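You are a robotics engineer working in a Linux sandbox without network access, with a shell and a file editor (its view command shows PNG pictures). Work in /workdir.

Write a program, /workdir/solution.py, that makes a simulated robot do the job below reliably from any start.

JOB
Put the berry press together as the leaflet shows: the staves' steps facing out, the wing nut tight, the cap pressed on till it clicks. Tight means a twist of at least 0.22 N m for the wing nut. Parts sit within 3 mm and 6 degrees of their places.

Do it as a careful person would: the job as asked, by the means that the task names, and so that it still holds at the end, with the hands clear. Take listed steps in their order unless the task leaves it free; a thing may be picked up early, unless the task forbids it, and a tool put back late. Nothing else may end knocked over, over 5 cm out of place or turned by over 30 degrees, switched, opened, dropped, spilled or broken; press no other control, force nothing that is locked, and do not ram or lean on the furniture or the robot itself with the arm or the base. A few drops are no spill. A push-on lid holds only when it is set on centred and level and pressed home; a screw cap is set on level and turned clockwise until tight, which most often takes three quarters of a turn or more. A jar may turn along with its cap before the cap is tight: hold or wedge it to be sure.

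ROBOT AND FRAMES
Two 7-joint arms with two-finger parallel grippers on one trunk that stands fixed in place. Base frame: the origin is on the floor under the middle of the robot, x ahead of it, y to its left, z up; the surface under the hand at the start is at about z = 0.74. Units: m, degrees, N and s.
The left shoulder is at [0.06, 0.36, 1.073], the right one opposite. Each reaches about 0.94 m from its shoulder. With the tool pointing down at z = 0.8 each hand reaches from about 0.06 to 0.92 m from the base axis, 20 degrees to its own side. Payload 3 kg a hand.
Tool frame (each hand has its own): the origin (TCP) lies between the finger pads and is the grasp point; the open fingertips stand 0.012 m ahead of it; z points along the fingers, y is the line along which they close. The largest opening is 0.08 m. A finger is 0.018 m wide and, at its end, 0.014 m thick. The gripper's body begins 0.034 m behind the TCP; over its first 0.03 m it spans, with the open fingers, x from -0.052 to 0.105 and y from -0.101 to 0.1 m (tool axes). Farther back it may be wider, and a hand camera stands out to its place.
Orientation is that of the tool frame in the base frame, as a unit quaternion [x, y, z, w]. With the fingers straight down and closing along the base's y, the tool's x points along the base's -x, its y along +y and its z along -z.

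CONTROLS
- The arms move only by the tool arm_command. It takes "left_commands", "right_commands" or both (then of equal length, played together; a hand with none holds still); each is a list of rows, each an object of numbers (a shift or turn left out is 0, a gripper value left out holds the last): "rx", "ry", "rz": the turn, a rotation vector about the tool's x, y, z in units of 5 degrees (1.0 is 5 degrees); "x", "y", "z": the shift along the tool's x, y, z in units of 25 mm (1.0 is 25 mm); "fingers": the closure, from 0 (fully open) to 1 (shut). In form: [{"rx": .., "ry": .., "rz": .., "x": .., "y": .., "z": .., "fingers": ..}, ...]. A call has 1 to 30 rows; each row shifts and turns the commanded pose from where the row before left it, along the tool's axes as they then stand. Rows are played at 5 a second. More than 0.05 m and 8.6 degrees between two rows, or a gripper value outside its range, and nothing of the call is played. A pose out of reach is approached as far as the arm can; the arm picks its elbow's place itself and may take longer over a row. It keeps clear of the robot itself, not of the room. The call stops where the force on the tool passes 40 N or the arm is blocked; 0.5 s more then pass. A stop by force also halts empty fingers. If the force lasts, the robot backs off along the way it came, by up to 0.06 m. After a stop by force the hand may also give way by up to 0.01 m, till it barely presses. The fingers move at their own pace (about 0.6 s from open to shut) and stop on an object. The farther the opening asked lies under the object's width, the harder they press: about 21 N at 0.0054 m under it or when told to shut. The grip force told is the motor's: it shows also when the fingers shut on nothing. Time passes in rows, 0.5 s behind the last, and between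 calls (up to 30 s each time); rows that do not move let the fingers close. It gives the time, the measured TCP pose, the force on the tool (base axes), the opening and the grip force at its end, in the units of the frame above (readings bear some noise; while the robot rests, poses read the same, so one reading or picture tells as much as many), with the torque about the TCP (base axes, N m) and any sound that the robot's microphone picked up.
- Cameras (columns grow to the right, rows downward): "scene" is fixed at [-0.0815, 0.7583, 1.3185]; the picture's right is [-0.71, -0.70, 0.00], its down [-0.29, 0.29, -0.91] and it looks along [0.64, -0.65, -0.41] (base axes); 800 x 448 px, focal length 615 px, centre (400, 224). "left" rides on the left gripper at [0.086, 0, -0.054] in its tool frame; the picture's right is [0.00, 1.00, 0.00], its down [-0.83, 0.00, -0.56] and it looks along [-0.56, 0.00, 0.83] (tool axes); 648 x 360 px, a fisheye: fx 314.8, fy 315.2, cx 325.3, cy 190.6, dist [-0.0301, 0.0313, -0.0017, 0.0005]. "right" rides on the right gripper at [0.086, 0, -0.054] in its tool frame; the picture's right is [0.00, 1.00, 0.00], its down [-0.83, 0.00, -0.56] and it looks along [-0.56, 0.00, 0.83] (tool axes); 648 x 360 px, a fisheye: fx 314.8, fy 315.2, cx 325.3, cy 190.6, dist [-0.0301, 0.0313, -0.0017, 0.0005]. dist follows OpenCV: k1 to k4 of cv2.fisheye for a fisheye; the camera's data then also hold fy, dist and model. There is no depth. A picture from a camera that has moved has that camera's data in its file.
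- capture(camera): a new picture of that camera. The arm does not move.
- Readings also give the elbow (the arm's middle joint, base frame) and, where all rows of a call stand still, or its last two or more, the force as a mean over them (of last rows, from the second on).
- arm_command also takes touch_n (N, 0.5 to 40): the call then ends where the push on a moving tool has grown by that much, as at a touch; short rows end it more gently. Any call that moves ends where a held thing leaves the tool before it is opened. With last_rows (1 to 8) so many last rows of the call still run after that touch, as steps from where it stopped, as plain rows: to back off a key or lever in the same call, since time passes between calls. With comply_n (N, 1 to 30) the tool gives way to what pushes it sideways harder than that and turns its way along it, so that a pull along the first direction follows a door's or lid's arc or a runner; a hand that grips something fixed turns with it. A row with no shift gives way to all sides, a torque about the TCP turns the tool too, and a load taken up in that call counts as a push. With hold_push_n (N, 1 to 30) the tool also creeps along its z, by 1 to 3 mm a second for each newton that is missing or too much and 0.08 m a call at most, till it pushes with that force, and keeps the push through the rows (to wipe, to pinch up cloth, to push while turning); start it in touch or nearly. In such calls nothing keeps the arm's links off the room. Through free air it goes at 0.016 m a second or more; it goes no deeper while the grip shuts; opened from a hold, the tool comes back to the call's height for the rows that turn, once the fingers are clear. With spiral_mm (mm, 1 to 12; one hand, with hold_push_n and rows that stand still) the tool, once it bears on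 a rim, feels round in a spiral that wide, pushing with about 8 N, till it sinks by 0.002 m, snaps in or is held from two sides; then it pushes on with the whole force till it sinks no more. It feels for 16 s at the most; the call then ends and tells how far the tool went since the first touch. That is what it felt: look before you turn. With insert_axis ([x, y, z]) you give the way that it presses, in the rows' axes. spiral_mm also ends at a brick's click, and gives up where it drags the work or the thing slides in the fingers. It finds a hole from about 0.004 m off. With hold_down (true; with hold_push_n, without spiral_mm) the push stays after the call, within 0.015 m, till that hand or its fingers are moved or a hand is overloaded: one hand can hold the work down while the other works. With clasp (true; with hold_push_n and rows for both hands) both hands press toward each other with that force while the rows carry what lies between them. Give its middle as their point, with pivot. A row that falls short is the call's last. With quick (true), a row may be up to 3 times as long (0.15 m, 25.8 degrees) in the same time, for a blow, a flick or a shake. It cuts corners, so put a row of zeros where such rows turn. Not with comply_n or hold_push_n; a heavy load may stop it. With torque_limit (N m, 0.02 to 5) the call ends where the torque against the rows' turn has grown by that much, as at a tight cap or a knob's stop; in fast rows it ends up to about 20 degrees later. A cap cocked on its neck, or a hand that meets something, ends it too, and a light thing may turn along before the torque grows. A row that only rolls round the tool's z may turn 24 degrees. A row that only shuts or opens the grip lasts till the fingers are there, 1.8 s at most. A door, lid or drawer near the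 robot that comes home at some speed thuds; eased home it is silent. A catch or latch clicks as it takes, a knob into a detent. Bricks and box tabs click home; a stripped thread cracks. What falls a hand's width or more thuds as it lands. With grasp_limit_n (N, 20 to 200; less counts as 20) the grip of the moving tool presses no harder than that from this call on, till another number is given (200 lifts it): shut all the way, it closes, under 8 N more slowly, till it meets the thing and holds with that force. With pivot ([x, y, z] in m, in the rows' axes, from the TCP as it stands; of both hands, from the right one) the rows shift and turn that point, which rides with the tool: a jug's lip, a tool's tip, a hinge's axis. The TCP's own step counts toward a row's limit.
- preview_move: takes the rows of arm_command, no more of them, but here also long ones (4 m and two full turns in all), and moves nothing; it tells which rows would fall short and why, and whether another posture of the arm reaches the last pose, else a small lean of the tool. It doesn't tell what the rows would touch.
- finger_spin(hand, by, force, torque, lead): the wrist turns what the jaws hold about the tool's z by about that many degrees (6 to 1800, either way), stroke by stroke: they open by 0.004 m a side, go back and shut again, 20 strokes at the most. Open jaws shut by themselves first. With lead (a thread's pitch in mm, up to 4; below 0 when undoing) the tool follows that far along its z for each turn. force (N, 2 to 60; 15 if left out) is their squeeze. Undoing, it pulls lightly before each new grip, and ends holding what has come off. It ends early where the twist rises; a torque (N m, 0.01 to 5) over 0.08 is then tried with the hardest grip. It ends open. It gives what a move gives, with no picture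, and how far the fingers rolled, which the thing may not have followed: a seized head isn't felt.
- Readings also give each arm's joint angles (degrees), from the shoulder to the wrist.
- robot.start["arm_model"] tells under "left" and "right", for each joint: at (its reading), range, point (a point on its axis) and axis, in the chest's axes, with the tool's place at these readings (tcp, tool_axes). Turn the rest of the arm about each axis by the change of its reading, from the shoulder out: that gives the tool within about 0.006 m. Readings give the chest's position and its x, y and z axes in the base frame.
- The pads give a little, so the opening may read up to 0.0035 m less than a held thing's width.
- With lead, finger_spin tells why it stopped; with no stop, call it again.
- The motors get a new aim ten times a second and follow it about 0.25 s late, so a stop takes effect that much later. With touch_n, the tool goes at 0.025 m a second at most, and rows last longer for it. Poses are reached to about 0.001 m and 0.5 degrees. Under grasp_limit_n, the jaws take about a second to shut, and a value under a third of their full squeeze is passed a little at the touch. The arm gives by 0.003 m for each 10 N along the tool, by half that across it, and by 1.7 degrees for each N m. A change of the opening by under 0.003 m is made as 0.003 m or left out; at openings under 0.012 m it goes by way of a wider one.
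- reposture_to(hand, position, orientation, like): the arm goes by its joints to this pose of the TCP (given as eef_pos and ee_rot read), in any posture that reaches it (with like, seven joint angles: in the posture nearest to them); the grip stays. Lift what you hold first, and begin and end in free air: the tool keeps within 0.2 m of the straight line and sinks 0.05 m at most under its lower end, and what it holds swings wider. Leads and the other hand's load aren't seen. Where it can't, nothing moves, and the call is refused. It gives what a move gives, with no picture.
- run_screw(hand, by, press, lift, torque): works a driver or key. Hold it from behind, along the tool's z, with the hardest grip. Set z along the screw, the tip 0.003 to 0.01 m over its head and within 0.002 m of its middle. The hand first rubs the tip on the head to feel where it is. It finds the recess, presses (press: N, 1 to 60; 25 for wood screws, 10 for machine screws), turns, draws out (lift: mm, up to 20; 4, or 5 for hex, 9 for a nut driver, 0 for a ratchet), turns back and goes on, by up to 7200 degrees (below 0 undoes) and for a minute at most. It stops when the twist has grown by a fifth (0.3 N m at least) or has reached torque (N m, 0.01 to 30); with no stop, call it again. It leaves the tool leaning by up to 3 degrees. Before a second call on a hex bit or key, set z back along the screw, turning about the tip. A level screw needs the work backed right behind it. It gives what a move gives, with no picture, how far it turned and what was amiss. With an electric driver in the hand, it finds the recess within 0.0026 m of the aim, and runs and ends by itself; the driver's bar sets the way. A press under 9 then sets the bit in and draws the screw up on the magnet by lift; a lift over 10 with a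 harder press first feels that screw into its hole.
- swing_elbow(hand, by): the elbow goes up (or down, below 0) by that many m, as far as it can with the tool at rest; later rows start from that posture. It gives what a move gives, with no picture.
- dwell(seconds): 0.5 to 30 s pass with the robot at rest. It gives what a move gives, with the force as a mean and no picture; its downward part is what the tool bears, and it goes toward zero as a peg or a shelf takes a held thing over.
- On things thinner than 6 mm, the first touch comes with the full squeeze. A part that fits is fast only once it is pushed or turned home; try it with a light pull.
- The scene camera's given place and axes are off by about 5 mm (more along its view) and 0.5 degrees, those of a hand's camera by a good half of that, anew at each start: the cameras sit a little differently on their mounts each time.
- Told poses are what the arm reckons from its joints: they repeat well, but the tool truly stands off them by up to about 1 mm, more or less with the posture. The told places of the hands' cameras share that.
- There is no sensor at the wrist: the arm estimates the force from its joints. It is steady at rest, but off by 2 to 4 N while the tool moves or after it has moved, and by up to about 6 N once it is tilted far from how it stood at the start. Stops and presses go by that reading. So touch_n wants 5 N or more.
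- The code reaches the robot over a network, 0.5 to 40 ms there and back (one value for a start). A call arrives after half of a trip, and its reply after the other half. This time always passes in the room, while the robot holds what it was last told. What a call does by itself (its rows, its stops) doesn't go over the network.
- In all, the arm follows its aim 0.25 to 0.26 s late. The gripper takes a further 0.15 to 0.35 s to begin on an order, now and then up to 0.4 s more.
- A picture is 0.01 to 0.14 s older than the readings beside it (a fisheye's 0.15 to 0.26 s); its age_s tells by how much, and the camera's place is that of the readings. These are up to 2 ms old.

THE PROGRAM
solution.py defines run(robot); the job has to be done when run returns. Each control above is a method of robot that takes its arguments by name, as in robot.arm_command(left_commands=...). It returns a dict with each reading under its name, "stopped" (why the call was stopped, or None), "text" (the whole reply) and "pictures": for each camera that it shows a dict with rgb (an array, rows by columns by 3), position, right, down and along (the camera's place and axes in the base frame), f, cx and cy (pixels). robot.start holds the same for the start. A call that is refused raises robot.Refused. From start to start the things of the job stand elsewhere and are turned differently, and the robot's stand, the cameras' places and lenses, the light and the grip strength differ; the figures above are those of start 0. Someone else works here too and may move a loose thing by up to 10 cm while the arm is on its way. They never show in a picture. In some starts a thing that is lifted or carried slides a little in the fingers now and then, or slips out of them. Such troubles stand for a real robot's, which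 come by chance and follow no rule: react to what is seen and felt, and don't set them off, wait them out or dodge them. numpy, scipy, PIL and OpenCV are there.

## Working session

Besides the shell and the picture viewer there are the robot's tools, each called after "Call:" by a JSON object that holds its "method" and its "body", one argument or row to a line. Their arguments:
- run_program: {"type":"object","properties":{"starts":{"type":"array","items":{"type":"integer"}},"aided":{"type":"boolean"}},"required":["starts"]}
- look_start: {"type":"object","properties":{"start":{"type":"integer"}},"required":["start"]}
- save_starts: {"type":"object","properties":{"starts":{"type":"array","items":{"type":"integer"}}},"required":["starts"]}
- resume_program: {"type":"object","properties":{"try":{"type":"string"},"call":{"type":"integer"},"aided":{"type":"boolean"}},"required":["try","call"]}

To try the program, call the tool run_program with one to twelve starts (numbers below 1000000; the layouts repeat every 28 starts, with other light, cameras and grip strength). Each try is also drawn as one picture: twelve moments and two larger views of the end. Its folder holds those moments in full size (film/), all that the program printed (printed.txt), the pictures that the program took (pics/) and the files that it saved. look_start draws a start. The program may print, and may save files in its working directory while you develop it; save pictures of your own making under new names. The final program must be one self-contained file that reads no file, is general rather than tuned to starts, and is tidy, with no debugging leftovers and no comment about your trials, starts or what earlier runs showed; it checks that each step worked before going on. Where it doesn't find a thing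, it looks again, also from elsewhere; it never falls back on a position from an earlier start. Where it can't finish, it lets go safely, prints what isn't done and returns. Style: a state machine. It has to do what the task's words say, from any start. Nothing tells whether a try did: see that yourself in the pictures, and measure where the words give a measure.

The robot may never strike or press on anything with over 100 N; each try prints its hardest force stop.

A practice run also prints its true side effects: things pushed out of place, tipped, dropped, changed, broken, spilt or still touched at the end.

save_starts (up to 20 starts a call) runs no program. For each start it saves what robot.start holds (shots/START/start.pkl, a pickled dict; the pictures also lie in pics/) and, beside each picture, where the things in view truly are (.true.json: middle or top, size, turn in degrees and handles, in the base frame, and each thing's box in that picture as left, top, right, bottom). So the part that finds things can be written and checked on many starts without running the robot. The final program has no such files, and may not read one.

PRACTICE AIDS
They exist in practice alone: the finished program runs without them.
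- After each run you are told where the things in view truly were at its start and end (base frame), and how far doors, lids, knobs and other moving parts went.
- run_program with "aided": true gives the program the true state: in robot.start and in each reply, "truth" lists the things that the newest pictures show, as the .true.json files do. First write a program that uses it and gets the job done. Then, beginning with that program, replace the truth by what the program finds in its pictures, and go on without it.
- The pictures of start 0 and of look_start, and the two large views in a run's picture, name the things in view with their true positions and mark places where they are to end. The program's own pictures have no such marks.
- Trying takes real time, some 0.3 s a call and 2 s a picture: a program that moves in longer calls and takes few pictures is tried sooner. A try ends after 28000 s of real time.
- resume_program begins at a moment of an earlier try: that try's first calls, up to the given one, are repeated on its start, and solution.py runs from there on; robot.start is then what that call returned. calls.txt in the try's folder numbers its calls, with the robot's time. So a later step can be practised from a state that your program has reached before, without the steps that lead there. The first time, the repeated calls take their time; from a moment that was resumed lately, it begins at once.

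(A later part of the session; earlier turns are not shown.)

```bash
cd /workdir && cat src/g_room.py src/h_plan.py
```

```text
# ---------------------------------------------------------------- keeping clear

FULL_OPENING = 80 * MM
TIGHTEST = 2.2 * MM  # the least room that is planned for
SCRAPING = 0.5 * MM  # the least room that is put up with
OVER_LOOSE = TABLE_Z + STAVE.shape.corners[:, 2].max()


def hand_boxes(opening):
    """The hand's half at y > 0 as boxes (low corner, high corner) in the tool frame; the fingertip comes first."""
    jaw = opening / 2 / MM
    return np.array([
        [(-9, jaw, -8), (9, jaw + 14, 12)],
        [(-10, jaw + 2, -16), (10, jaw + 21, -8)],
        [(-12, jaw, -35), (12, jaw + 27, -16)],
        [(-16, -1, -40), (16, 101, -34.5)],
        [(-21, -1, -95), (21, 102, -40)],
        [(-52, -1, -80), (-20, 18, -45)],
        [(20, -1, -125), (70, 22, -64)],
        [(70, -1, -100), (96, 30, -48)],
        [(96, -1, -100), (107, 30, -56)],
        [(-52, -1, -240), (52, 52, -95)],
        [(-75, -1, -180), (75, 75, -120)]]) * MM


def box_gaps(points, boxes):
    """The distance from each point to the nearest of the boxes."""
    outside = np.maximum(np.maximum(boxes[:, 0] - points[:, None], points[:, None] - boxes[:, 1]), 0)
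    return np.sqrt(np.einsum("ijk,ijk->ij", outside, outside).min(1))


class Room:
    """The things that the hand, its load and the arm have to keep clear of."""

    AMPLE = 25 * MM

    def __init__(self, things):
        self.points = np.concatenate([np.empty((0, 3)), *(apply(thing.where, thing.kind.cloud) for thing in things)])
        self.berths = np.concatenate([[], *(np.full(len(thing.kind.cloud), thing.kind.berth) for thing in things)])
        self.tree = cKDTree(self.points)

    def gap_to(self, where, boxes, near, mirrored=False):
        local = apply(inverse(where), self.points[near])
        if mirrored:
            local[:, 1] = abs(local[:, 1])
        close = box_gaps(local, np.array([[boxes[:, 0].min(0), boxes[:, 1].max(0)]])) < self.AMPLE + self.berths[near]
        return (box_gaps(local[close], boxes) - self.berths[near][close]).min(initial=self.AMPLE)

    def clearance(self, tools, opening, load=None, floor=TABLE_Z):
        """The room left round the hand at each tool pose. The load is a thing whose pose is given in the tool frame."""
        places, boxes = tools[:, :3, 3], hand_boxes(opening)
        near = np.flatnonzero(box_gaps(self.points, np.array([[places.min(0), places.max(0) + 0.1 * UP]])) < 0.22)
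        gaps = np.array([self.gap_to(tool, boxes, near, mirrored=True) for tool in tools] if len(near) else self.AMPLE)
        if load is not None:
            corners = load.kind.shape.corners
            bounds = np.array([[corners.min(0), corners.max(0)]])
            gaps = np.minimum(gaps, [self.gap_to(tool @ load.where, bounds, near) for tool in tools])
            gaps = np.minimum(gaps, places[:, 2] + (tools[:, 2, :3] @ load.corners.T).min(1) - floor)
        slopes = np.column_stack([tools[:, 2, 0], -abs(tools[:, 2, 1]), tools[:, 2, 2]])[:, None]
        heights = places[:, 2:] + np.minimum(slopes * boxes[:, 0], slopes * boxes[:, 1]).sum(2) - floor
        if floor == TABLE_Z:
            heights[:, 0] = np.where(heights[:, 0] > 0.7 * MM, self.AMPLE, 0)
        return np.minimum(gaps, heights.min(1))

    def clears_arm(self, chain, postures):
        """Whether the elbow, the forearm and the wrist are clear in all the postures."""
        joints = chain.forward(postures)[1]
        links = np.linspace(joints[:, 3], joints[:, 4], 5).reshape(-1, 3)
        return min(self.tree.query(links, distance_upper_bound=0.1)[0].min(), links[:, 2].min() - TABLE_Z) > 0.08


def column(tool, rises):
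    return np.array([raised(tool, rise) for rise in rises])


def arcs(start, end, winding):
    """Ways from one pose to another, the plainest first: bowed upward, drawn toward the robot, with the tool righted."""
    line = np.concatenate([start[None], path_between(start, end, winding)])
    yield line
    line = np.concatenate([start[None], path_between(start, end, winding, int(1.5 * len(line)) + 8)])
    swell = np.sin(np.linspace(0, np.pi, len(line)))[:, None]
    righting = np.cross(line[:, :3, 2], -UP)
    for back, right, rise in itertools.product((0, 0.1, 0.2), (0, 1), (0, 0.04, 0.08, 0.14)):
        if norm(righting).max() > 0.3 or not right:
            way = line.copy()
            way[:, :3, 3] += swell * (-back, 0, 0) + swell * (2 - swell) * rise * UP
            way[:, :3, :3] = Rotation.from_rotvec(right * swell * righting).as_matrix() @ line[:, :3, :3]
            yield way


def find_route(chain, joints, start, end, room, opening, load=None, over=0.0, slack=0.0):
    """Poses up and across to a clear place over the end, and the posture at the end itself; None if there is no way.

    That place is at least so far over the end, and the joints keep so much slack. The way across stays over the
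    tallest of the loose parts, since these may have been moved.
    """
    winding = chain.winding(joints, start, end)
    columns = [column(start, np.arange(0, 0.25, 0.008)), column(end, np.arange(over, 0.25, 0.008))]
    gaps = [room.clearance(poses, opening, load, OVER_LOOSE) for poses in columns]
    for wanted in (18 * MM, 7 * MM):
        first, last = (poses[np.argmax(gap >= wanted + 2 * MM)] for poses, gap in zip(columns, gaps))
        up, down = path_between(start, first, step=0.03), path_between(last, end, step=0.03)
        for across in arcs(first, last, winding):
            if any(room.clearance(poses, opening, load, OVER_LOOSE).min() < wanted for poses in (across[::3], across)):
                continue
            postures, misses = (v[0] for v in chain.follow(joints[None], np.concatenate([up, across, down])[None]))
            least = min(slack, chain.slack(joints) - 1)
            if misses.max() < MM and chain.slack(postures).min() > least and room.clears_arm(chain, postures):
                return np.concatenate([up, across]), postures[-1]
    return None

# ---------------------------------------------------------------- grips, and where each part belongs

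LEANS = (0, -12, 12, -24, 24, -35, 35, -45, 45)
ALL_ROUND = range(-180, 180, 10)
LIFT = 0.12


class Grip:
    """A way to hold a part: the tool's pose in the part's frame, and the width between the pads."""

    def __init__(self, tool, width, cost):
        self.tool, self.width, self.cost = tool, width, cost
        self.opening = min(width + 18 * MM, FULL_OPENING)


def grips(point, width, yaws=(0,), leans=LEANS, cost=0.0):
    return [Grip(pose(np.array(point) * MM, tool_axes(yaw, lean)), width * MM, cost) for yaw in yaws for lean in leans]


# The grips from all round are for parts that have fallen over.
GRIPS = {
    RING: [grip for yaw in (90, 270) for lean in (*LEANS, -40, 40, -50, 50)
           for grip in grips(heading(yaw) * np.sign(lean) * 2 + (55.5, 0, 21.5), 18, [yaw], [lean])]
    + grips((55.5, 0, 4), 18, (90, 270), (-130, 130, 180), 2.0),
    STAVE: grips((-1.75, 0, 92), 34, (0, 180)) + grips((-1.75, 0, 98), 34, (0, 180), cost=1.0)
    + grips((-1.75, 0, 92), 7.5, (90, 270), cost=0.7) + grips((-1.75, 0, 98), 7.5, (90, 270), cost=1.7)
    + grips((0, 0, 62), 34, (0, 180), ALL_ROUND, 1.0) + grips((0, 0, 62), 11, (90, 270), ALL_ROUND, 1.0)
    + grips((0, 0, 15), 34, (0, 180), ALL_ROUND, 2.0) + grips((-1.75, 0, 84), 34, (0, 180), ALL_ROUND, 2.0),
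    HOOP: grips((77, 0, 13), 13.5) + grips((77, 0, 13), 13.5, [180], cost=1.5)
    + [grip for wall in (45, 90, 135) for grip in grips(heading(wall) * 61 + 13 * UP, 3, (wall + 90, wall - 90), cost=2.0)],
    PLATE: grips((0, 0, 54), 32) + grips((0, 0, 42), 32, leans=ALL_ROUND, cost=2.0),
    SPACER: grips((0, 0, 25), 48) + grips((0, 0, 13), 48, leans=ALL_ROUND, cost=2.0),
    WASHER: grips((0, 0, 13), 38, leans=[0]) + grips((0, 0, 5), 38, cost=0.5),
    NUT: grips((0, 0, 16), 31.6) + grips((0, 0, 16), 31.6, (-30, 30), cost=1.5)
    + grips((0, 0, 13), 68, [90], ALL_ROUND, 2.0) + grips((0, 0, 10), 31.6, leans=ALL_ROUND, cost=2.5),
    CAP: grips((0, 0, 14), 22) + grips((0, 0, 8), 22, leans=ALL_ROUND, cost=2.0)}

# Heights over the bench (mm): where a part ends, the top of what it goes onto, and how far it may slide down by itself.
SPINDLE_TOP = 182.4
SEATS = {RING: (35, 43, 4.5), STAVE: (39, 59, 14.5), HOOP: (112, 134, 3), PLATE: (43, SPINDLE_TOP, 57),
         SPACER: (95, SPINDLE_TOP, 34), WASHER: (143, SPINDLE_TOP, 4), NUT: (162, SPINDLE_TOP, 1.5),
         CAP: (175, SPINDLE_TOP, 1)}

# From how many degrees off a way to rest a part surely settles into it.
SETTLES = {RING: 70, STAVE: 0, HOOP: 45, PLATE: 50, SPACER: 30, WASHER: 45, NUT: 30, CAP: 20}


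def same_poses(kind):
    """The turns that leave a part as it is."""
    spins = [flat_pose(0, 0, 0, 360 * k / kind.fold) for k in range(kind.fold)]
    return np.array(spins + [kind.half_turn("x") @ spin for spin in spins if kind.reversible])


class Goal:
    """Poses that a part may be put at, each at a cost. It is lined up at hover over one, and let go between the drops."""

    def __init__(self, poses, costs, hover, drops, on_press):
        self.poses, self.costs = np.array(poses), np.array(costs, float)
        self.hover, self.drops, self.on_press = hover, drops, on_press


def seat_goal(kind, base, seated):
    height, entry, drop = np.array(SEATS[kind]) * MM
    if kind is STAVE:
        sockets = [seated[0].where @ flat_pose(0, 0, 0, yaw) @ pose((55.5 * MM, 0, 4 * MM)) for yaw in range(0, 360, 45)]
        poses = [socket for socket in sockets
                 if all(norm(thing.where[:3, 3] - socket[:3, 3]) > 0.02 for thing in seated[1:])]
    else:
        height += sum(thing.kind is kind for thing in seated) * kind.shape.corners[:, 2].max()
        yaws = np.arange(0, 360, 10 if kind is NUT else 360 / kind.fold) + (90 if kind is HOOP else 0)
        poses = [base.where @ flat_pose(0, 0, height, yaw) for yaw in yaws]
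    return Goal(poses, [0] * len(poses), entry + 7 * MM - height, (min(drop, 1.5 * MM), drop), True)


def built_press(base):
    """Every part at its place, in the leaflet's order."""
    seated = []
    for kind in LEAFLET_ORDER:
        seated.append(Thing(kind, seat_goal(kind, base, seated).poses[0]))
    return seated


def last_step(kind):
    return len(LEAFLET_ORDER) - LEAFLET_ORDER[::-1].index(kind)


def ways_to_set_down(kind):
    """Orientations to let a part go in, each with a cost that grows with how far from upright it comes to rest."""
    for tilt, spin in [(0, 0), *itertools.product(range(10, 181, 10), range(0, 360, 90))]:
        axes = turn("y", tilt) @ turn("z", spin)
        for rest in kind.rests:
            fall = min(np.degrees(np.arccos(np.clip(axes[2] @ twin[:3, :3].T @ rest[2], -1, 1))) for twin in same_poses(kind))
            if fall < SETTLES[kind] + 5:
                yield axes, tilt_of(rest) / 8 + fall / 15
                break


def bench_goal(kind, near, base, room):
    """Free places on the bench, well within reach, from which a part can be taken with a better grip."""
    spots = apply(base.where, [(x, y, 0.02) for x in np.arange(-0.3, -0.04, 0.025) for y in np.arange(-0.5, 0.51, 0.025)])
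    free = room.tree.query(spots)[0] - kind.shape.radius
    merit = 6 * np.minimum(free, 0.1) - 0.5 * norm(spots - near) - 2 * abs(spots[:, 0] - 0.53) - 9 * (free < 0.02)
    ways, poses, costs = list(ways_to_set_down(kind)), [], []
    for _ in range(3):
        spot = spots[merit.argmax()]
        merit -= norm(spots - spot) < 0.12
        for (axes, cost), yaw in itertools.product(ways, range(0, 360, 30)):
            poses.append(kind.resting(turn("z", yaw) @ axes, *spot[:2]))
            costs.append(cost)
    return Goal(poses, costs, 15 * MM, (MM, MM if kind is STAVE else 6 * MM), False)


# ---------------------------------------------------------------- choosing a grip and a goal

def cheapest(costs, extra):
    """The least of cost + extra(index), and its index. The extra is worked out only where it can matter."""
    best = (np.inf, None)
    for k in np.argsort(costs):
        if costs[k] >= best[0]:
            break
        best = min(best, (costs[k] + extra(k), k), key=lambda pair: pair[0])
    return best


def crowding(gap, tightest=TIGHTEST):
    return 3 * np.exp((TIGHTEST - gap) / (3 * MM)) if gap >= tightest else np.inf


def pointing_down(tools):
    return (tools[..., 2, 2] < -0.45) & (abs(tools[..., 2, 1]) < 0.6)


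def pick_crowding(room, tool, opening, tightest=TIGHTEST):
    cost = crowding(room.clearance(tool[None], opening)[0], tightest)
    if cost < np.inf:
        above = room.clearance(column(tool, np.arange(0.015, 0.16, 0.02)), opening).min()
        cost = max(cost, crowding(above, tightest))
    return cost


def release_rise(room, tool, opening, goal, tightest=TIGHTEST):
    """How far over its goal a part has to be let go for the hand to stay clear, and the cost of that place."""
    least, most = goal.drops
    if room.clearance(raised(tool, most)[None], opening)[0] < tightest:
        return most, np.inf
    rises = np.unique(np.maximum(most - np.array([0, 1, 2, 3, 4.5, 6, 9, 13, 20, 30]) * MM, least))[::-1]
    above = room.clearance(column(tool, most + np.arange(0.008, 0.16, 0.018)), opening).min()
    gaps = np.minimum.accumulate(np.minimum(above, room.clearance(column(tool, rises), opening)))
    costs = [crowding(gap, tightest) + (rise - least) / max(most, 10 * MM) for gap, rise in zip(gaps, rises)]
    return rises[gaps >= min(gaps[0] - 0.1 * MM, TIGHTEST)][-1], min(costs)


def best_place(arm, room, grip, goal):
    """The cost and the index of the best of the goal's poses for a part in this grip."""
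    tools, costs = goal.poses @ grip.tool, np.full(len(goal.poses), np.inf)
    possible = pointing_down(tools) & (Room([]).clearance(raised(tools, goal.drops[1]), grip.opening) > TIGHTEST)
    if possible.any():
        costs[possible] = arm.chain.strain(tools[possible], max(goal.hover + 0.02, LIFT)) + goal.costs[possible]
    return cheapest(costs, lambda k: release_rise(room, tools[k], grip.opening, goal)[1])


def ways_to_pick(arms, thing, room, worth):
    """Costs, arms, grips and the tool's poses for taking a thing, the likeliest first, while they cost under worth()."""
    twins, trials = thing.where @ same_poses(thing.kind), []
    wanted = twins @ np.array([grip.tool for grip in GRIPS[thing.kind]])[:, None]
    tips = abs(wanted[..., 2, :3]) @ (9 * MM, 40 * MM, 12 * MM)
    lifts = np.maximum(0, TABLE_Z + 1.7 * MM + tips - wanted[..., 2, 3])
    picks, possible = raised(wanted, lifts), pointing_down(wanted) & (lifts < 12 * MM)
    for arm in arms if possible.any() else ():
        strains = np.full(possible.shape, np.inf)
        strains[possible] = arm.chain.strain(picks[possible], LIFT)
        trials += [(strain + grip.cost, arm, grip, tools) for strain, grip, tools in zip(strains, GRIPS[thing.kind], picks)]
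    for costs, arm, grip, tools in sorted(trials, key=lambda trial: trial[0].min()):
        if costs.min() >= worth():
            break
        cost, twin = cheapest(costs, lambda k: pick_crowding(room, tools[k], grip.opening))
        if twin is not None:
            yield cost, arm, Grip(inverse(twins[twin]) @ tools[twin], grip.width, grip.cost), tools[twin]


def hardness(arms, thing, everything):
    """The cost of the easiest way to take a thing."""
    costs = [np.inf]
    for cost, *_ in ways_to_pick(arms, thing, Room(everything), lambda: min(costs)):
        costs.append(cost)
    return min(costs)


class Trip:
    """One part's way: the arm, its grip, the tool's pose to pick it, the goal and the pose chosen there."""

    def __init__(self, cost, thing, arm, grip, pick, goal, target):
        self.cost, self.thing, self.arm, self.grip = cost, thing, arm, grip
        self.pick, self.goal, self.target = pick, goal, target

    @property
    def load(self):
        return Thing(self.thing.kind, inverse(self.grip.tool))

    @property
    def over_target(self):
        return raised(self.target @ self.grip.tool, self.goal.hover)


def trips(arms, thing, goal, everything, count=6):
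    """The best few ways to take a thing to a goal."""
    without, found = Room([other for other in everything if other is not thing]), []
    for cost, arm, grip, pick in ways_to_pick(arms, thing, Room(everything),
                                              lambda: found[count - 1].cost if len(found) >= count else np.inf):
        place_cost, target = best_place(arm, without, grip, goal)
        if target is not None:
            found.append(Trip(cost + place_cost, thing, arm, grip, pick, goal, goal.poses[target]))
            found.sort(key=lambda trip: trip.cost)
    return found
```

```bash
cd /workdir && cat src/i_arm.py && sed -n 1,260p src/j_job.py
```

```text
# ---------------------------------------------------------------- moving an arm

ROW_KEYS = ("x", "y", "z", "rx", "ry", "rz")
MOST_ROWS = 30
TOUCH_N = 8


class Mishap(Exception):
    """A step didn't go as planned."""


class Slip(Mishap):
    """The fingers lost what they held."""


class Arm:
    """One arm with its camera. Aim is the pose that it was last told to take."""

    def __init__(self, robot, side):
        self.robot, self.side, self.reading = robot, side, robot.start
        chest = pose(robot.start["chest position"], np.transpose(robot.start["chest axes"]))
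        self.chain, self.camera = Chain(robot.start["arm_model"][side], chest), Camera()
        self.sign = np.sign(self.chain.shoulder[1])
        self.home = pose((0.36, 0.42 * self.sign, 1.12), DOWN)
        self.home_joints = self.chain.reach(self.home[None])[0][0]
        self.aim, self.holding = self.tool, False

    @property
    def tool(self):
        axes = Rotation.from_quat(self.reading[f"{self.side}_ee_rot"]).as_matrix()
        return pose(self.reading[f"{self.side}_eef_pos"], axes)

    @property
    def joints(self):
        return np.array(self.reading[f"{self.side}_joint angles"])

    @property
    def opening(self):
        return self.reading[f"{self.side}_opening"]

    def look(self):
        self.aim = self.tool
        picture = self.robot.capture(camera=self.side)["pictures"][self.side]
        return View(picture, self.camera, self.tool, self.opening)

    def play(self, poses, opening=None, rest=0, **stop_at):
        """Takes the tool through the poses and rests some rows. Returns whether it was stopped as asked."""
        rows = []
        for where in poses:
            step = inverse(self.aim) @ where
            shift, spin = step[:3, 3].round(4), Rotation.from_matrix(step[:3, :3]).as_rotvec(degrees=True).round(2)
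            self.aim = self.aim @ twist(np.r_[shift, np.radians(spin)])
            rows.append(dict(zip(ROW_KEYS, np.r_[shift / (25 * MM), spin / 5].tolist())))
        rows += [{"x": 0.0} for _ in range(rest)]
        if opening is not None:
            rows[0]["fingers"] = float(1 - opening / FULL_OPENING)
        aim = self.aim
        for first in range(0, len(rows), MOST_ROWS):
            self.aim = self.tool
            self.reading = self.robot.arm_command(**{f"{self.side}_commands": rows[first:first + MOST_ROWS]}, **stop_at)
            self.aim, why = self.tool, self.reading["stopped"]
            if why and "left the tool" in why:
                self.holding = False
                raise Slip("the part slipped out of the fingers")
            if why and not stop_at:
                raise Mishap(why)
            if why:
                return True
        if not stop_at and (norm(self.tool[:3, 3] - aim[:3, 3]) > 6 * MM or angle_between(self.tool, aim) > 4):
            raise Mishap("the arm fell short of its aim")
        self.aim = aim
        return False

    def set_fingers(self, opening):
        self.play([], opening, rest=1)
        self.holding = self.holding and opening == 0

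    def travel(self, end, room, opening, load=None, over=0.0):
        """Goes by a clear way to a place over the end pose; empty fingers take the opening once they are lifted."""
        route = find_route(self.chain, self.joints, self.tool, end, room, max(opening, self.opening), load, over)
        if route is None:
            raise Mishap("there is no clear way")
        self.aim = self.tool
        self.play(route[0], rest=2)
        if load is None and abs(self.opening - opening) > 3 * MM:
            self.set_fingers(opening)

    def rise(self, height):
        self.play(path_between(self.aim, raised(self.aim, height), step=0.02), rest=2)

    def feel_down(self, end, step=0.02):
        """Lines up over the end pose and goes down to it or to a touch. Returns by how much it stopped short."""
        over = raised(end, max(0.0, self.aim[2, 3] - end[2, 3]))
        poses = np.concatenate([path_between(self.aim, over, step=0.01, degrees=3), over[None],
                                path_between(over, end, step=step)])
        self.play(poses, rest=2, touch_n=TOUCH_N)
        return self.tool[2, 3] - end[2, 3]

    def twist(self, poses, torque):
        """Rolls through the poses. Returns whether what the fingers hold stalled them, or they slid off it."""
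        try:
            return self.play(poses, torque_limit=torque)
        except Slip:
            return True

    def park(self, room):
        """Goes home, clear of the bench, and brings the elbow back up."""
        if norm(self.tool[:3, 3] - self.home[:3, 3]) > 0.01:
            self.travel(self.home, room, FULL_OPENING)
        if abs(self.joints - self.home_joints).max() > 15:
            self.reading = self.robot.reposture_to(
                hand=self.side, position=self.home[:3, 3].tolist(),
                orientation=Rotation.from_matrix(DOWN).as_quat().tolist(), like=self.home_joints.tolist())
            self.aim = self.tool

    def within_reach(self, where):
        """The pose, drawn toward the shoulder as far as it has to be."""
        toward = unit((self.chain.shoulder - where[:3, 3]) * (1, 1, 0))
        poses = np.array([shifted(where, toward * way) for way in np.arange(0, 0.3, 0.02)])
        return poses[np.argmax(self.chain.strain(poses) < 4)]

    def yaw_near(self, yaw):
        """The upright tool's yaw, within half a turn of the given one."""
        return yaw + wrap(spin_between(pose(axes=DOWN), self.tool) - yaw)

    def middle_yaw(self, point):
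        """The yaw of the tool at a point that leaves the wrist free to roll either way."""
        yaws = np.arange(-180, 180, 5)
        joints = self.chain.reach(np.array([pose(point, tool_axes(yaw)) for yaw in yaws]))[0]
        return yaws[abs(joints[:, 6] - self.chain.limits[6].mean()).argmin()]

# ---------------------------------------------------------------- judging what a view shows

DOUBTED = 0.3
IN_HAND = spread((0.4, 0.8, 1.5), (0.2, 0.7, 2))
NEARLY_FIXED = spread((1.5, 1.5, 1), (0, 0, 1))
ON_SPINDLE = spread((0.3, 0.3, 2), (0, 0, 8))
IN_SEAT = spread((1, 1, 2), (1.5, 1.5, 3))


def without(things, thing):
    return [other for other in things if other is not thing]


def unless_beaten(expected, rival):
    """The expected fit, unless the rival has clearly more evidence."""
    return rival if rival.evidence > 1.25 * max(expected.evidence, 0) + 15 else expected


def in_hand(load, view, others):
    """The held part as the view shows it. One view can't tell a shift along its rays, so the plainest slide is taken."""
    frame = flat_pose(*view.tool[:3, 3], yaw_of(view.tool))
    local = inverse(frame) @ view.tool @ load.where

    def fitted(sideways=(0,), downward=(0,), swings=(0,), skews=(0,)):
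        slides = [pose((x * MM, 0, -z * MM), turn("y", swing) @ turn("z", skew))
                  for x, z, swing, skew in itertools.product(sideways, downward, swings, skews)]
        return best_fit([Thing(load.kind, frame @ slide @ local) for slide in slides], [view], others, IN_HAND, frame)

    held = unless_beaten(fitted(), fitted(downward=(-4, 0, 4, 8, 12), skews=(-8, 0, 8) if load.kind is STAVE else (0,)))
    if held.agreement < 0.5:
        held = unless_beaten(held, fitted((-6, 0, 6), (-7, 0, 7, 14), (-30, -20, -10, 0, 10, 20, 30)))
    return held


def is_near(thing, where):
    """Whether a thing is at that pose, or at one that looks the same."""
    twins = where @ same_poses(thing.kind)
    return (norm(thing.middle - apply(where, thing.kind.shape.middle)) < 4 * MM
            and min(angle_between(thing.where, twin) for twin in twins) < (10 if thing.kind.fold > 8 else 6))


def is_seated(thing, views, others):
    """Whether the views show the part where it is thought to sit, and not stuck higher up."""
    higher = [Thing(thing.kind, raised(thing.where, rise * MM)) for rise in (5, 11, 18)]
    seen = unless_beaten(best_fit([thing], views, others, IN_SEAT), best_fit(higher, views, others, IN_SEAT))
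    return seen.agreement > DOUBTED and is_near(seen, thing.where)


def on_bench(thing, view, others):
    """A thing on the bench as the view shows it, near where it was seen before."""
    yaws = (0,) if thing.kind.fold > 8 and thing.upright else (0, -15, 15)
    turns = [pose(thing.middle, turn("z", yaw)) @ pose(-thing.middle) for yaw in yaws]
    return best_fit([Thing(thing.kind, spin @ thing.where) for spin in turns], [view], others, ON_BENCH)


def bench_views(arm, turns):
    """Poses from which to see the arm's half of the bench; each further turn looks from elsewhere."""
    spots = ((0.50, 0.44, 10), (0.72, 0.48, 0), (0.82, 0.32, -10), (0.68, 0.18, 0), (0.50, 0.16, 10))
    yaw, back = ((0, 0), (-80, 0.06), (-160, 0.12))[turns % 3]
    return [pose((x - back, arm.sign * y, 1.04), tool_axes(arm.sign * yaw, 0 if yaw else lean)) for x, y, lean in spots]


def press_views(arm, base, turns):
    """Poses from which to see the press from all sides."""
    sides = ((40, 0, 0.05, 0.99), (-30, -15, 0.12, 1.0), (-100, 0, 0.05, 1.02), (-170, 0, 0.05, 0.99))
    yaws = [arm.sign * (yaw + 25 * (turns % 3)) for yaw, *_ in sides]
    return [pose(base.where[:3, 3] * (1, 1, 0) - heading(yaw) * back + height * UP, tool_axes(yaw, lean))
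            for yaw, (_, lean, back, height) in zip(yaws, sides)]


# ---------------------------------------------------------------- the job

MOST_MISHAPS = 25
MOST_TRIPS = 45
MOST_STROKES = 40
HARD = 7.0
VIEWING = 75 * MM
TRIES = np.array([(0, 0), (0, 0), (2, 0), (-2, 0), (0, 2), (0, -2), (4, 0), (-4, 0)]) * MM
PITCH = 2 * MM
NUT_TIGHT_Z = TABLE_Z + 151 * MM
NEARLY_DOWN = 4 * MM
WINGS, WING_SPAN = 13 * MM * UP, 68 * MM
TWIST_NM = 0.45


class Job:
    """The state machine. Each state is a method that returns the next one; a mishap leads to recover."""

    def __init__(self, robot):
        self.robot = robot
        self.arms = [Arm(robot, "left"), Arm(robot, "right")]
        self.arm, self.base, self.trip = self.arms[0], None, None
        self.fixed, self.seated, self.loose = [], [], []
        self.views, self.doubts, self.hardness = [], [], {}
        self.mishaps = self.trips = self.searches = self.misses = self.strokes = 0
        self.stalled = self.tight = self.clicked = False

    def run(self):
        state = self.locate
        while state:
            try:
                state = state()
            except (Mishap, self.robot.Refused) as mishap:
                print(f"{state.__name__}: {mishap}")
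                self.mishaps += 1
                if self.mishaps < MOST_MISHAPS:
                    state = self.recover
                else:
                    state = self.finish if self.mishaps < MOST_MISHAPS + 2 else None
        undone = [f"{kind.name} not on" for kind in self.wanting]
        undone += ["wing nut not tight"] * (not self.tight) + ["cap not clicked home"] * (not self.clicked)
        print("NOT DONE: " + ", ".join(undone) if undone else "The press is together.")

    # ------------------------------------------------------------ what is known

    @property
    def things(self):
        return [*self.fixed, *self.seated, *self.loose]

    @property
    def room(self):
        return Room(self.things)

    @property
    def wanting(self):
        """The parts still to go on, in the leaflet's order."""
        kinds = list(LEAFLET_ORDER)
        for thing in self.seated:
            kinds.remove(thing.kind)
        return kinds

    def engage(self, arm):
        """Makes an arm the one at work, with the other out of its way."""
        for other in without(self.arms, arm):
            self.arm = other
            other.park(self.room)
        self.arm = arm
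        if abs(arm.joints[2]) > 35:
            arm.park(self.room)

    def look_from(self, arm, poses):
        self.engage(arm)
        views, room = [], self.room
        for where in map(arm.within_reach, poses):
            if find_route(arm.chain, arm.joints, arm.tool, where, room, FULL_OPENING):
                arm.travel(where, room, FULL_OPENING)
                views.append(arm.look())
        if not views:
            raise Mishap("there is no place to look from")
        return views

    def doubt(self, thing):
        """Calls for a new survey, unless one has found the thing at this place after the same doubt."""
        if all(norm(thing.middle - place) > 8 * MM for place in self.doubts):
            self.doubts.append(thing.middle)
            raise Mishap(f"the {thing.kind.name} isn't seen where it was")

    # ------------------------------------------------------------ states: finding things

    def locate(self):
        """Finds the press's base and the leaflet, and calibrates both cameras on the base."""
        wide = [self.look_from(arm, bench_views(arm, self.mishaps)) for arm in self.arms]
        middle = [views[-1] for views in wide]
        hull = Hull(middle, [], (0.45, -0.35, TABLE_Z), (0.95, 0.35, TABLE_Z + 0.06))
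        found = find(BASE, 1, hull, middle, [], believed=0.25)
        if not found:
            raise Mishap("the base isn't seen")
        base, close = found[0], {}
        for arm, views in zip(self.arms[::-1], wide[::-1]):
            close[arm] = self.look_from(arm, press_views(arm, found[0], self.mishaps))[::-1] + views[-2:]
            base = calibrate(arm.camera, base, close[arm])
        views = [view for views in close.values() for view in views]
        base = max((rate(fit(twin, views[:4], [], ON_BENCH), views, []) for twin in look_alikes(base, True)),
                   key=lambda twin: twin.evidence)
        bases = [calibrate(arm.camera, base, close[arm]) for arm in self.arms]
        base = rate(fit(Thing(BASE, raised(bases[0].where, TABLE_Z - bases[0].where[2, 3])), views, [], ON_BENCH), views, [])
        if base.agreement < DOUBTED:
            raise Mishap("the base isn't seen clearly")
        self.views = views + [view for views in wide for view in views[:-2]]
        leaflet = find_leaflet(base, nearest_views(apply(base.where, (0.2, 0.03, 0.03)), self.views, 8))
        self.base, self.fixed = base, [base, leaflet, Thing(WALLS, base.where)]
        return self.take_stock

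    def survey(self):
        """Looks at the whole bench anew."""
        self.views = []
        for arm in (self.arm, *without(self.arms, self.arm)):
            poses = press_views(arm, self.base, self.searches)[::-1] + bench_views(arm, self.searches)[::-1]
            self.views += self.look_from(arm, poses)
        return self.take_stock

    def take_stock(self):
        """Checks the parts that went on last, and finds all loose things in the views."""
        self.loose = []
        for thing in [thing for thing in self.seated if thing.kind is self.seated[-1].kind]:
            if not is_seated(thing, nearest_views(thing.middle, self.views), without(self.things, thing)):
                self.seated.remove(thing)
        sought = sorted([RACK, *self.wanting], key=lambda kind: -kind.shape.area)
        for resting, height in ((True, 0.1), (False, 0.21)):
            if sought:
                corners = self.base.where[:3, 3] + ((-0.445, -0.72, 0), (0.39, 0.72, height))
                hull = Hull(self.views, self.fixed + self.seated, *corners)
                for thing in self.loose:
                    hull.erase(thing)
                for kind in dict.fromkeys(sought):
                    for thing in find(kind, sought.count(kind), hull, self.views, self.things, resting):
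                        sought.remove(kind)
                        self.enter(thing)
        built = built_press(self.base)
        self.hardness = {thing: hardness(self.arms, thing, [thing, *self.fixed, *built[:last_step(thing.kind)]])
                         for thing in self.loose if thing.kind in GRIPS}
        self.searches = self.searches + 1 if sought else 0
        if self.searches % 3:
            raise Mishap("not seen: " + ", ".join(kind.name for kind in sought))
        return self.choose

    def enter(self, thing):
        """Notes a thing that was found: as seated if it is the next part and at a seat, else as loose."""
        if thing.kind in self.wanting[:1]:
            for seat in seat_goal(thing.kind, self.base, self.seated).poses:
                if thing.kind is NUT:
                    seat[2, 3] = np.clip(thing.where[2, 3], NUT_TIGHT_Z, seat[2, 3])
                if is_near(thing, seat):
                    return self.seated.append(Thing(thing.kind, seat))
        self.loose.append(thing)

    # ------------------------------------------------------------ states: one part's trip

    def errands(self, kind):
        """Pairs of a thing and whether it is to go on the press, the most pressing first.

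        A thing that the growing press would shut in goes first; one that can't go straight on is set down for a better
        grip; and what stands in the way is moved.
        """
        movable = sorted(self.hardness.keys() & set(self.loose), key=lambda thing: -self.hardness[thing])
        due = [thing for thing in movable if thing.kind is kind]
        for thing in movable:
            if self.hardness[thing] > HARD or (thing in due and not thing.upright):
                yield from [(thing, True)] * (thing in due) + [(thing, False)]
        yield from ((thing, on_press) for on_press in (True, False) for thing in due)
        gaps = {thing: min((norm(thing.middle - other.middle) for other in due), default=1) for thing in movable}
        yield from ((thing, False) for thing in sorted(gaps, key=gaps.get) if 0 < gaps[thing] < 0.2)

    def bench_goal(self, thing):
        return bench_goal(thing.kind, thing.middle, self.base, Room(without(self.things, thing)))

    def is_passable(self, trip, from_home=True):
        """Whether the arm has a way to the part, and on to the goal."""
        arm, grip, others = trip.arm, trip.grip, Room(without(self.things, trip.thing))
        joints, start = (arm.home_joints, arm.home) if from_home else (arm.joints, arm.tool)
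        there = find_route(arm.chain, joints, start, trip.pick, self.room, FULL_OPENING, over=VIEWING, slack=2)
        return there and find_route(arm.chain, there[1], trip.pick, trip.over_target, others, grip.width, trip.load, slack=3)

    def choose(self):
        """Decides on the next step."""
        if self.seated and self.seated[-1].kind is NUT and not self.tight:
            return self.straddle_nut
        if not self.wanting:
            return self.finish if self.clicked else self.press_cap
```

```bash
cd /workdir && sed -n 260,500p src/j_job.py; cat devwrap.py
```

```text
            return self.finish if self.clicked else self.press_cap
        self.trips += 1
        if self.trips > MOST_TRIPS:
            return self.finish
        kind = self.wanting[0]
        for thing, on_press in self.errands(kind):
            goal = seat_goal(kind, self.base, self.seated) if on_press else self.bench_goal(thing)
            self.trip = next(filter(self.is_passable, trips(self.arms, thing, goal, self.things)), None)
            if self.trip:
                return self.approach
        self.searches += 1
        self.mishaps += 3
        raise Mishap(f"no {kind.name} can be taken")

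    def approach(self):
        """Brings the hand over the part, and checks that it and its neighbours are where they were."""
        trip, thing, arm = self.trip, self.trip.thing, self.trip.arm
        self.engage(arm)
        if not self.is_passable(trip, from_home=False):
            arm.park(self.room)
        arm.travel(trip.pick, self.room, trip.grip.opening, over=VIEWING)
        view = arm.look()
        for other in without(self.loose, thing):
            if norm((other.middle - thing.middle)[:2]) < 0.2 and view.inside(view.project(other.middle), 25):
                rest = without(self.things, other)
                seen = rate(fit(other, [view], rest, ON_BENCH), [view], rest)
                if seen.shown > 0.6 and (seen.agreement < DOUBTED / 2 or norm(seen.middle - other.middle) > 10 * MM):
                    self.doubt(other)
        others = without(self.things, thing)
        if thing.on_bench:
            seen = on_bench(thing, view, others)
        else:
            seen = rate(fit(thing, [view, *nearest_views(thing.middle, self.views, 3)], others, ANYHOW), [view], others)
        if seen.agreement < DOUBTED or norm(seen.middle - thing.middle) > 10 * MM:
            self.doubt(thing)
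        else:
            trip.pick, thing.where = seen.where @ inverse(thing.where) @ trip.pick, seen.where
        if pick_crowding(self.room, trip.pick, trip.grip.opening, SCRAPING) == np.inf:
            return self.choose
        return self.pick

    def pick(self):
        trip, arm = self.trip, self.arm
        if arm.feel_down(trip.pick) > 3 * MM:
            raise Mishap(f"the hand met something over the {trip.thing.kind.name}")
        arm.set_fingers(0)
        if abs(arm.opening - trip.grip.width) > 4.5 * MM:
            arm.set_fingers(trip.grip.opening)
            raise Mishap(f"the fingers didn't close on the {trip.thing.kind.name}")
        self.loose.remove(trip.thing)
        arm.holding, self.misses = True, 0
        return self.carry

    def carry(self):
        self.arm.travel(self.trip.over_target, self.room, self.trip.grip.width, self.trip.load)
        return self.line_up

    def see_load(self, view):
        """The held part in the view. A slide that it shows is noted in the grip."""
        trip = self.trip
        expected, held = Thing(trip.thing.kind, view.tool @ trip.load.where), in_hand(trip.load, view, self.things)
        if held.agreement < DOUBTED:
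            if trip.goal.on_press:
                raise Mishap(f"the {held.kind.name} isn't seen in the fingers")
            return expected
        if norm(held.corners - expected.corners).max() > 3 * MM:
            trip.grip.tool = inverse(held.where) @ view.tool
        return held

    def take_aim(self):
        """Sees how the part is held and where its goal is.

        Returns the tool's pose with the part at the goal, and how far over that it has to be let go.
        """
        trip, view = self.trip, self.arm.look()
        held, target = self.see_load(view), trip.target
        hold = inverse(held.where) @ view.tool
        rise, cost = release_rise(self.room, target @ hold, trip.grip.opening, trip.goal, SCRAPING)
        if cost == np.inf or self.arm.chain.strain(trip.over_target[None])[0] == np.inf:
            raise Mishap(f"the {held.kind.name} has slid too far in the fingers")
        if trip.goal.on_press:
            anchor = self.seated[0] if held.kind is STAVE else self.base
            seen = fit(anchor, [view], [held, *without(self.things, anchor)], NEARLY_FIXED, reaches=(4, 2.5, 1.5, 1.5))
            target = seen.where @ inverse(anchor.where) @ target
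        return target @ hold, rise

    def line_up(self):
        """Brings the part from high up to just over its goal."""
        placed, _ = self.take_aim()
        if self.arm.feel_down(raised(placed, self.trip.goal.hover)) > 3 * MM:
            return self.try_again
        return self.insert

    def insert(self):
        """Lowers the part into its goal; each further try goes in a little beside the first."""
        trip, (placed, rise) = self.trip, self.take_aim()
        aside = np.r_[TRIES[self.misses] * (0.6 if trip.thing.kind is STAVE else 1), rise]
        if self.arm.feel_down(shifted(placed, turn("z", yaw_of(placed)) @ aside), step=2.5 * MM) > 2.5 * MM:
            return self.try_again if trip.goal.on_press else self.let_go
        return self.let_go

    def try_again(self):
        """Lifts a part that met something on its way in."""
        self.misses += 1
        self.arm.rise(max(8 * MM, self.trip.over_target[2, 3] + 5 * MM - self.arm.tool[2, 3]))
        if self.misses == len(TRIES):
            raise Mishap(f"the {self.trip.thing.kind.name} won't go in")
        return self.line_up

    def let_go(self):
        """Opens the fingers, unless the part has stayed behind on its way in."""
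        trip, arm = self.trip, self.arm
        if trip.goal.on_press:
            held = in_hand(trip.load, arm.look(), self.things)
            local = inverse(trip.target) @ held.where
            if held.agreement > DOUBTED and (local[2, 3] > trip.goal.drops[1] + 3 * MM or tilt_of(local) > 8):
                return self.try_again
        arm.set_fingers(trip.grip.opening)
        arm.rise(45 * MM)
        return self.check if trip.goal.on_press else self.survey

    def check(self):
        """Sees that the part sits in its place."""
        placed, others = Thing(self.trip.thing.kind, self.trip.target), self.things
        self.seated.append(placed)
        if not is_seated(placed, [self.arm.look()], others):
            raise Mishap(f"the {placed.kind.name} isn't seen in its place")
        return self.choose

    # ------------------------------------------------------------ states: the nut and the cap

    def hover_over(self, point, yaw=0.0):
        """Brings the better placed hand, open and upright, over a point; returns its pose at the point."""
        tools = {arm: pose(point, tool_axes(arm.middle_yaw(point) + yaw)) for arm in self.arms}
        self.engage(min(self.arms, key=lambda arm: arm.chain.strain(tools[arm][None])[0] - 0.3 * (arm is self.arm)))
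        self.arm.travel(tools[self.arm], self.room, FULL_OPENING, over=60 * MM)
        return tools[self.arm]

    def see_nut(self, yaws):
        """Notes the height and the yaw at which a view shows the nut; returns whether it does."""
        nut = self.seated[-1]
        guesses = [Thing(NUT, nut.where @ flat_pose(0, 0, 0, yaw)) for yaw in yaws]
        seen = best_fit(guesses, [self.arm.look()], without(self.things, nut), ON_SPINDLE)
        if seen.agreement > DOUBTED:
            nut.where = flat_pose(*self.base.where[:2, 3], seen.where[2, 3], yaw_of(seen.where))
        return seen.agreement > DOUBTED

    def straddle_nut(self):
        """Finds the nut's wings from above, and sets the open fingers beside them."""
        tool = self.hover_over(apply(self.seated[-1].where, WINGS))
        if not self.see_nut(range(0, 180, 15)):
            raise Mishap("the wing nut isn't seen on the spindle")
        if self.arm.feel_down(tool) > 3 * MM:
            raise Mishap("the hand met something over the wing nut")
        return self.turn_nut

    def turn_nut(self):
        """One clockwise stroke of up to about half a turn. The nut is tight when it is down and stalls twice running."""
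        arm, nut = self.arm, self.seated[-1]
        self.strokes += 1
        if self.strokes > MOST_STROKES:
            return self.finish
        gap, point = nut.where[2, 3] - NUT_TIGHT_Z, apply(nut.where, WINGS)
        middle = arm.middle_yaw(point)
        first = middle - 60 + (yaw_of(nut.where) + 90 - middle + 60) % 180
        arm.play(rolling(arm.tool[:3, 3], point, arm.yaw_near(middle), first, 8), rest=1)
        arm.set_fingers(0)
        if arm.opening < WING_SPAN - 5 * MM:
            arm.set_fingers(FULL_OPENING)
            return self.straddle_nut
        start = point - 2 * MM * UP * (gap > 9 * MM)  # a push, so that the thread takes
        end = start - PITCH * (first - middle + 90) / 360 * UP
        stalled = arm.twist(rolling(start, end, first, middle - 90, 8 if gap > NEARLY_DOWN else 3.5), TWIST_NM)
        turned_by, slid_off = first - arm.yaw_near(middle), arm.opening < WING_SPAN - 5 * MM
        arm.set_fingers(FULL_OPENING)
        nut.where = nut.where @ flat_pose(0, 0, -PITCH * turned_by / 360, -turned_by)
        self.tight = self.stalled and stalled and gap < NEARLY_DOWN and turned_by < 45
        self.stalled = stalled
        if self.tight:
            arm.rise(45 * MM)
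            return self.choose
        return self.turn_nut if not slid_off and self.see_nut([0]) else self.straddle_nut

    def press_cap(self):
        """Presses the cap with the shut fingertips, harder each time, till it clicks."""
        cap = self.seated[-1]
        touch = self.hover_over(apply(cap.where, 30 * MM * UP))
        arm = self.arm
        arm.set_fingers(0)
        for force in (22, 30, 36, 40):
            arm.feel_down(raised(touch, 4 * MM))
            arm.play(path_between(arm.aim, raised(touch, -40 * MM), step=2.5 * MM), touch_n=force)
            self.clicked = bool(re.search("snap|click", str(arm.reading.get("heard"))))
            arm.rise(touch[2, 3] + 15 * MM - arm.tool[2, 3])
            if self.clicked:
                return self.choose
        self.mishaps += 5
        raise Mishap("the cap didn't click")

    # ------------------------------------------------------------ states: setbacks and the end

    def recover(self):
        """Sets a held part down on the bench; with empty hands, looks at everything again."""
        arm, trip = self.arm, self.trip
        arm.holding = arm.holding and arm.opening > trip.grip.width - 5 * MM
        if not arm.holding:
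            if 5 * MM < arm.opening < FULL_OPENING - 3 * MM:
                arm.set_fingers(min(arm.opening + 6 * MM, FULL_OPENING))
            return self.survey if self.base else self.locate
        trip.goal, self.misses = self.bench_goal(trip.thing), 0
        target = best_place(arm, self.room, trip.grip, trip.goal)[1]
        if target is None:
            return self.put_back
        trip.target = trip.goal.poses[target]
        return self.carry

    def put_back(self):
        """Lets the held part go where it was taken from."""
        arm, trip = self.arm, self.trip
        arm.travel(trip.pick, self.room, trip.grip.width, trip.load)
        arm.feel_down(raised(trip.pick, MM))
        arm.set_fingers(trip.grip.opening)
        return self.survey

    def finish(self):
        """Lets go and takes both hands clear."""
        if self.arm.holding:
            self.put_back()
        for arm in (self.arm, *without(self.arms, self.arm)):
            arm.park(self.room)


def run(robot):
    Job(robot).run()

# ---- development wrapper (not part of the final program)
import pickle as _pk, time as _tm, os as _os
np.set_printoptions(suppress=True, precision=1, linewidth=250)
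_NAME={RING:'socket ring',STAVE:'oak stave',HOOP:'top hoop',PLATE:'pressing plate',SPACER:'spacer block',WASHER:'thrust washer',NUT:'wing nut',CAP:'spindle cap'}
class _L: f=None; truth=[]; clock=0; n=0
def _log(*a): print(*a,file=_L.f,flush=True)
def _terr(t):
    c=[x for x in _L.truth if x['name']==_NAME.get(t.kind)]
    if not c: return '(no truth)'
    x=min(c,key=lambda x:norm(np.array(x['centre'])-t.middle)); e=(t.middle-x['centre'])*1000
    dy=wrap(yaw_of(t.where)-x['yaw'],360/t.kind.fold) if t.kind.fold<20 else 0
    return f"e{e} dy{dy:.0f} tilt{tilt_of(t.where):.0f}/{x['tilt']} true{np.array(x['centre'])*1000}"
class _Rec:
    def __init__(s,robot): s.r=robot; s.start=robot.start; s.Refused=robot.Refused; s.f=open('rec.pkl','wb'); s.keep('start',{},robot.start)
    def keep(s,name,kw,r):
        d=dict(r); d['pictures']={k:{a:b for a,b in p.items() if a!='rgb'} for k,p in r.get('pictures',{}).items()}; _pk.dump((name,kw,d),s.f); s.f.flush()
    def __getattr__(s,name):
        def call(**kw):
            _L.n+=1
            try: r=getattr(s.r,name)(**kw)
            except s.Refused as e: s.keep(name,kw,{'refused':str(e)}); raise
            s.keep(name,kw,r); _note(name,kw,r); return r
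        return call
def _note(name,kw,r):
    if name=='capture': _L.truth=r.get('truth') or []; _L.pic={a:b for a,b in r['pictures'][kw['camera']].items() if a!='rgb'}; return
    _L.clock=r['clock']; h=kw.get('hand') or ('left' if 'left_commands' in kw else 'right')
    if r['stopped'] or r.get('heard'):
        _log('    #',_L.n,(r['stopped'] or '').split(':',1)[-1][:45],r.get('heard',''),np.array(r[h+'_eef_pos'])*1000,'F',r[h+'_wrist_force'],'T',r[h+'_torque'],'op',r[h+'_opening'])
_in_hand,_is_seated=in_hand,is_seated
def in_hand(load,view,others):
    h=_in_hand(load,view,others); x=Thing(load.kind,view.tool@load.where); F=turn('z',yaw_of(view.tool))
    c=[t for t in _L.truth if t['name']==_NAME.get(load.kind)]; msg=''
    if c:
        t=min(c,key=lambda t:norm(np.array(t['centre'])-x.middle)); tr=(t['centre']-x.middle)@F*1000; e=(h.middle-t['centre'])@F*1000
        dy=wrap(yaw_of(h.where)-t['yaw'],360/h.kind.fold) if h.kind.fold<20 else 0; tt=min(t['tilt'],180-t['tilt'])
        msg=f"true slide{tr} tilt{tt}/{tilt_of(x.where):.0f} err{e} dy{dy:.0f}"+(' SLIDE' if norm(tr)>3.2 or abs(tt-tilt_of(x.where))>3 else '')+(' ERR' if norm(e)>3.2 else '')
    _log(f'    #{_L.n} {_L.state[:3]} in_hand a{h.agreement:.2f} seen{(h.middle-x.middle)@F*1000} {angle_between(h.where,x.where):.0f}',msg); return h
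def is_seated(thing,views,others):
    r=_is_seated(thing,views,others); s=best_fit([thing],views,others,IN_SEAT)
    _log(f'    #{_L.n} seated {thing.kind.name} {bool(r)} a{s.agreement:.2f} sh{s.shown:.2f} d{(s.middle-thing.middle)*1000} {angle_between(s.where,thing.where):.1f}',_terr(thing)); return r
_look=Arm.look
def look(a):
    v=_look(a); J=_L.job; p=J.trip; S=lambda x:[(t.kind.name,t.where) for t in x]
    _pk.dump(dict(n=_L.n,side=a.side,state=_L.state,mount=a.camera.mount,bench=a.camera.bench,tool=a.tool,opening=a.opening,fixed=S(J.fixed),seated=S(J.seated),loose=S(J.loose),truth=_L.truth,pic=_L.pic,
        trip=p and dict(kind=p.thing.kind.name,where=p.thing.where,hold=p.grip.tool,target=p.target,pick=p.pick,on_press=p.goal.on_press,width=p.grip.width)),_L.cases); _L.cases.flush(); return v
Arm.look=look
def _wrap(name):
    f=getattr(Job,name)
    def g(J):
        t0=_tm.process_time(); _L.job=J; _L.state=name
        try: r=f(J)
        except Exception as e: _log(f'{name} #{_L.n} t{_L.clock} FAILED {type(e).__name__} {e}'); raise
        finally:
            if name in('take_stock','choose'): _pk.dump([[(t.kind.name,t.where) for t in x] for x in(J.fixed,J.seated,J.loose)],open(f'world_{_L.n:03d}.pkl','wb'))
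        p=J.trip; x=''
        if name=='choose' and r.__name__=='approach':
            g=p.grip; x=f"{p.thing.kind.name}{'' if p.goal.on_press else ' STAGE'} {p.thing.middle*1000} {p.arm.side} w{g.width*1000:.0f} l{180-tilt_of(g.tool):.0f} z{g.tool[2,3]*1000:.0f} c{p.cost:.1f} cpu{_tm.process_time()-t0:.1f}"
        if name=='approach': x=_terr(p.thing)+f' h{(J.arm.tool[2,3]-p.pick[2,3])*1000:.0f}'
        if name=='pick': x=f'op{J.arm.opening*1000:.1f}'
        if name=='take_stock': x=' '.join(f'{t.kind.name[:4]}:{t.agreement:.2f}'+('' if t.on_bench and t.upright else f'({t.middle*1000} tilt{tilt_of(t.where):.0f})') for t in J.loose)
        if name=='locate': x=f'{J.base.where[:3,3]*1000} {yaw_of(J.base.where):.1f} a{J.base.agreement:.2f} leaf{(J.fixed[1].where[:3,3]-J.base.where[:3,3])*1000}'
        if name in('turn_nut','straddle_nut'): x=_terr(J.seated[-1])+f' stalled{J.stalled} {r.__name__}'
        if x or name in('survey','recover','try_again','finish','press_cap'): _log(('' if name=='choose' else '  ')+f'{name} #{_L.n} t{_L.clock}',x)
        return r
    g.__name__=name; setattr(Job,name,g)
for _n in 'locate survey take_stock choose approach pick carry line_up insert try_again let_go check straddle_nut turn_nut press_cap recover put_back finish'.split(): _wrap(_n)
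def run(robot):
    _L.f=open('log.txt','w'); _L.cases=open('cases.pkl','wb'); t=_tm.time()
    Job(_Rec(robot)).run(); _log('real',round(_tm.time()-t),'cpu',round(_tm.process_time()),'clock',_L.clock)
```

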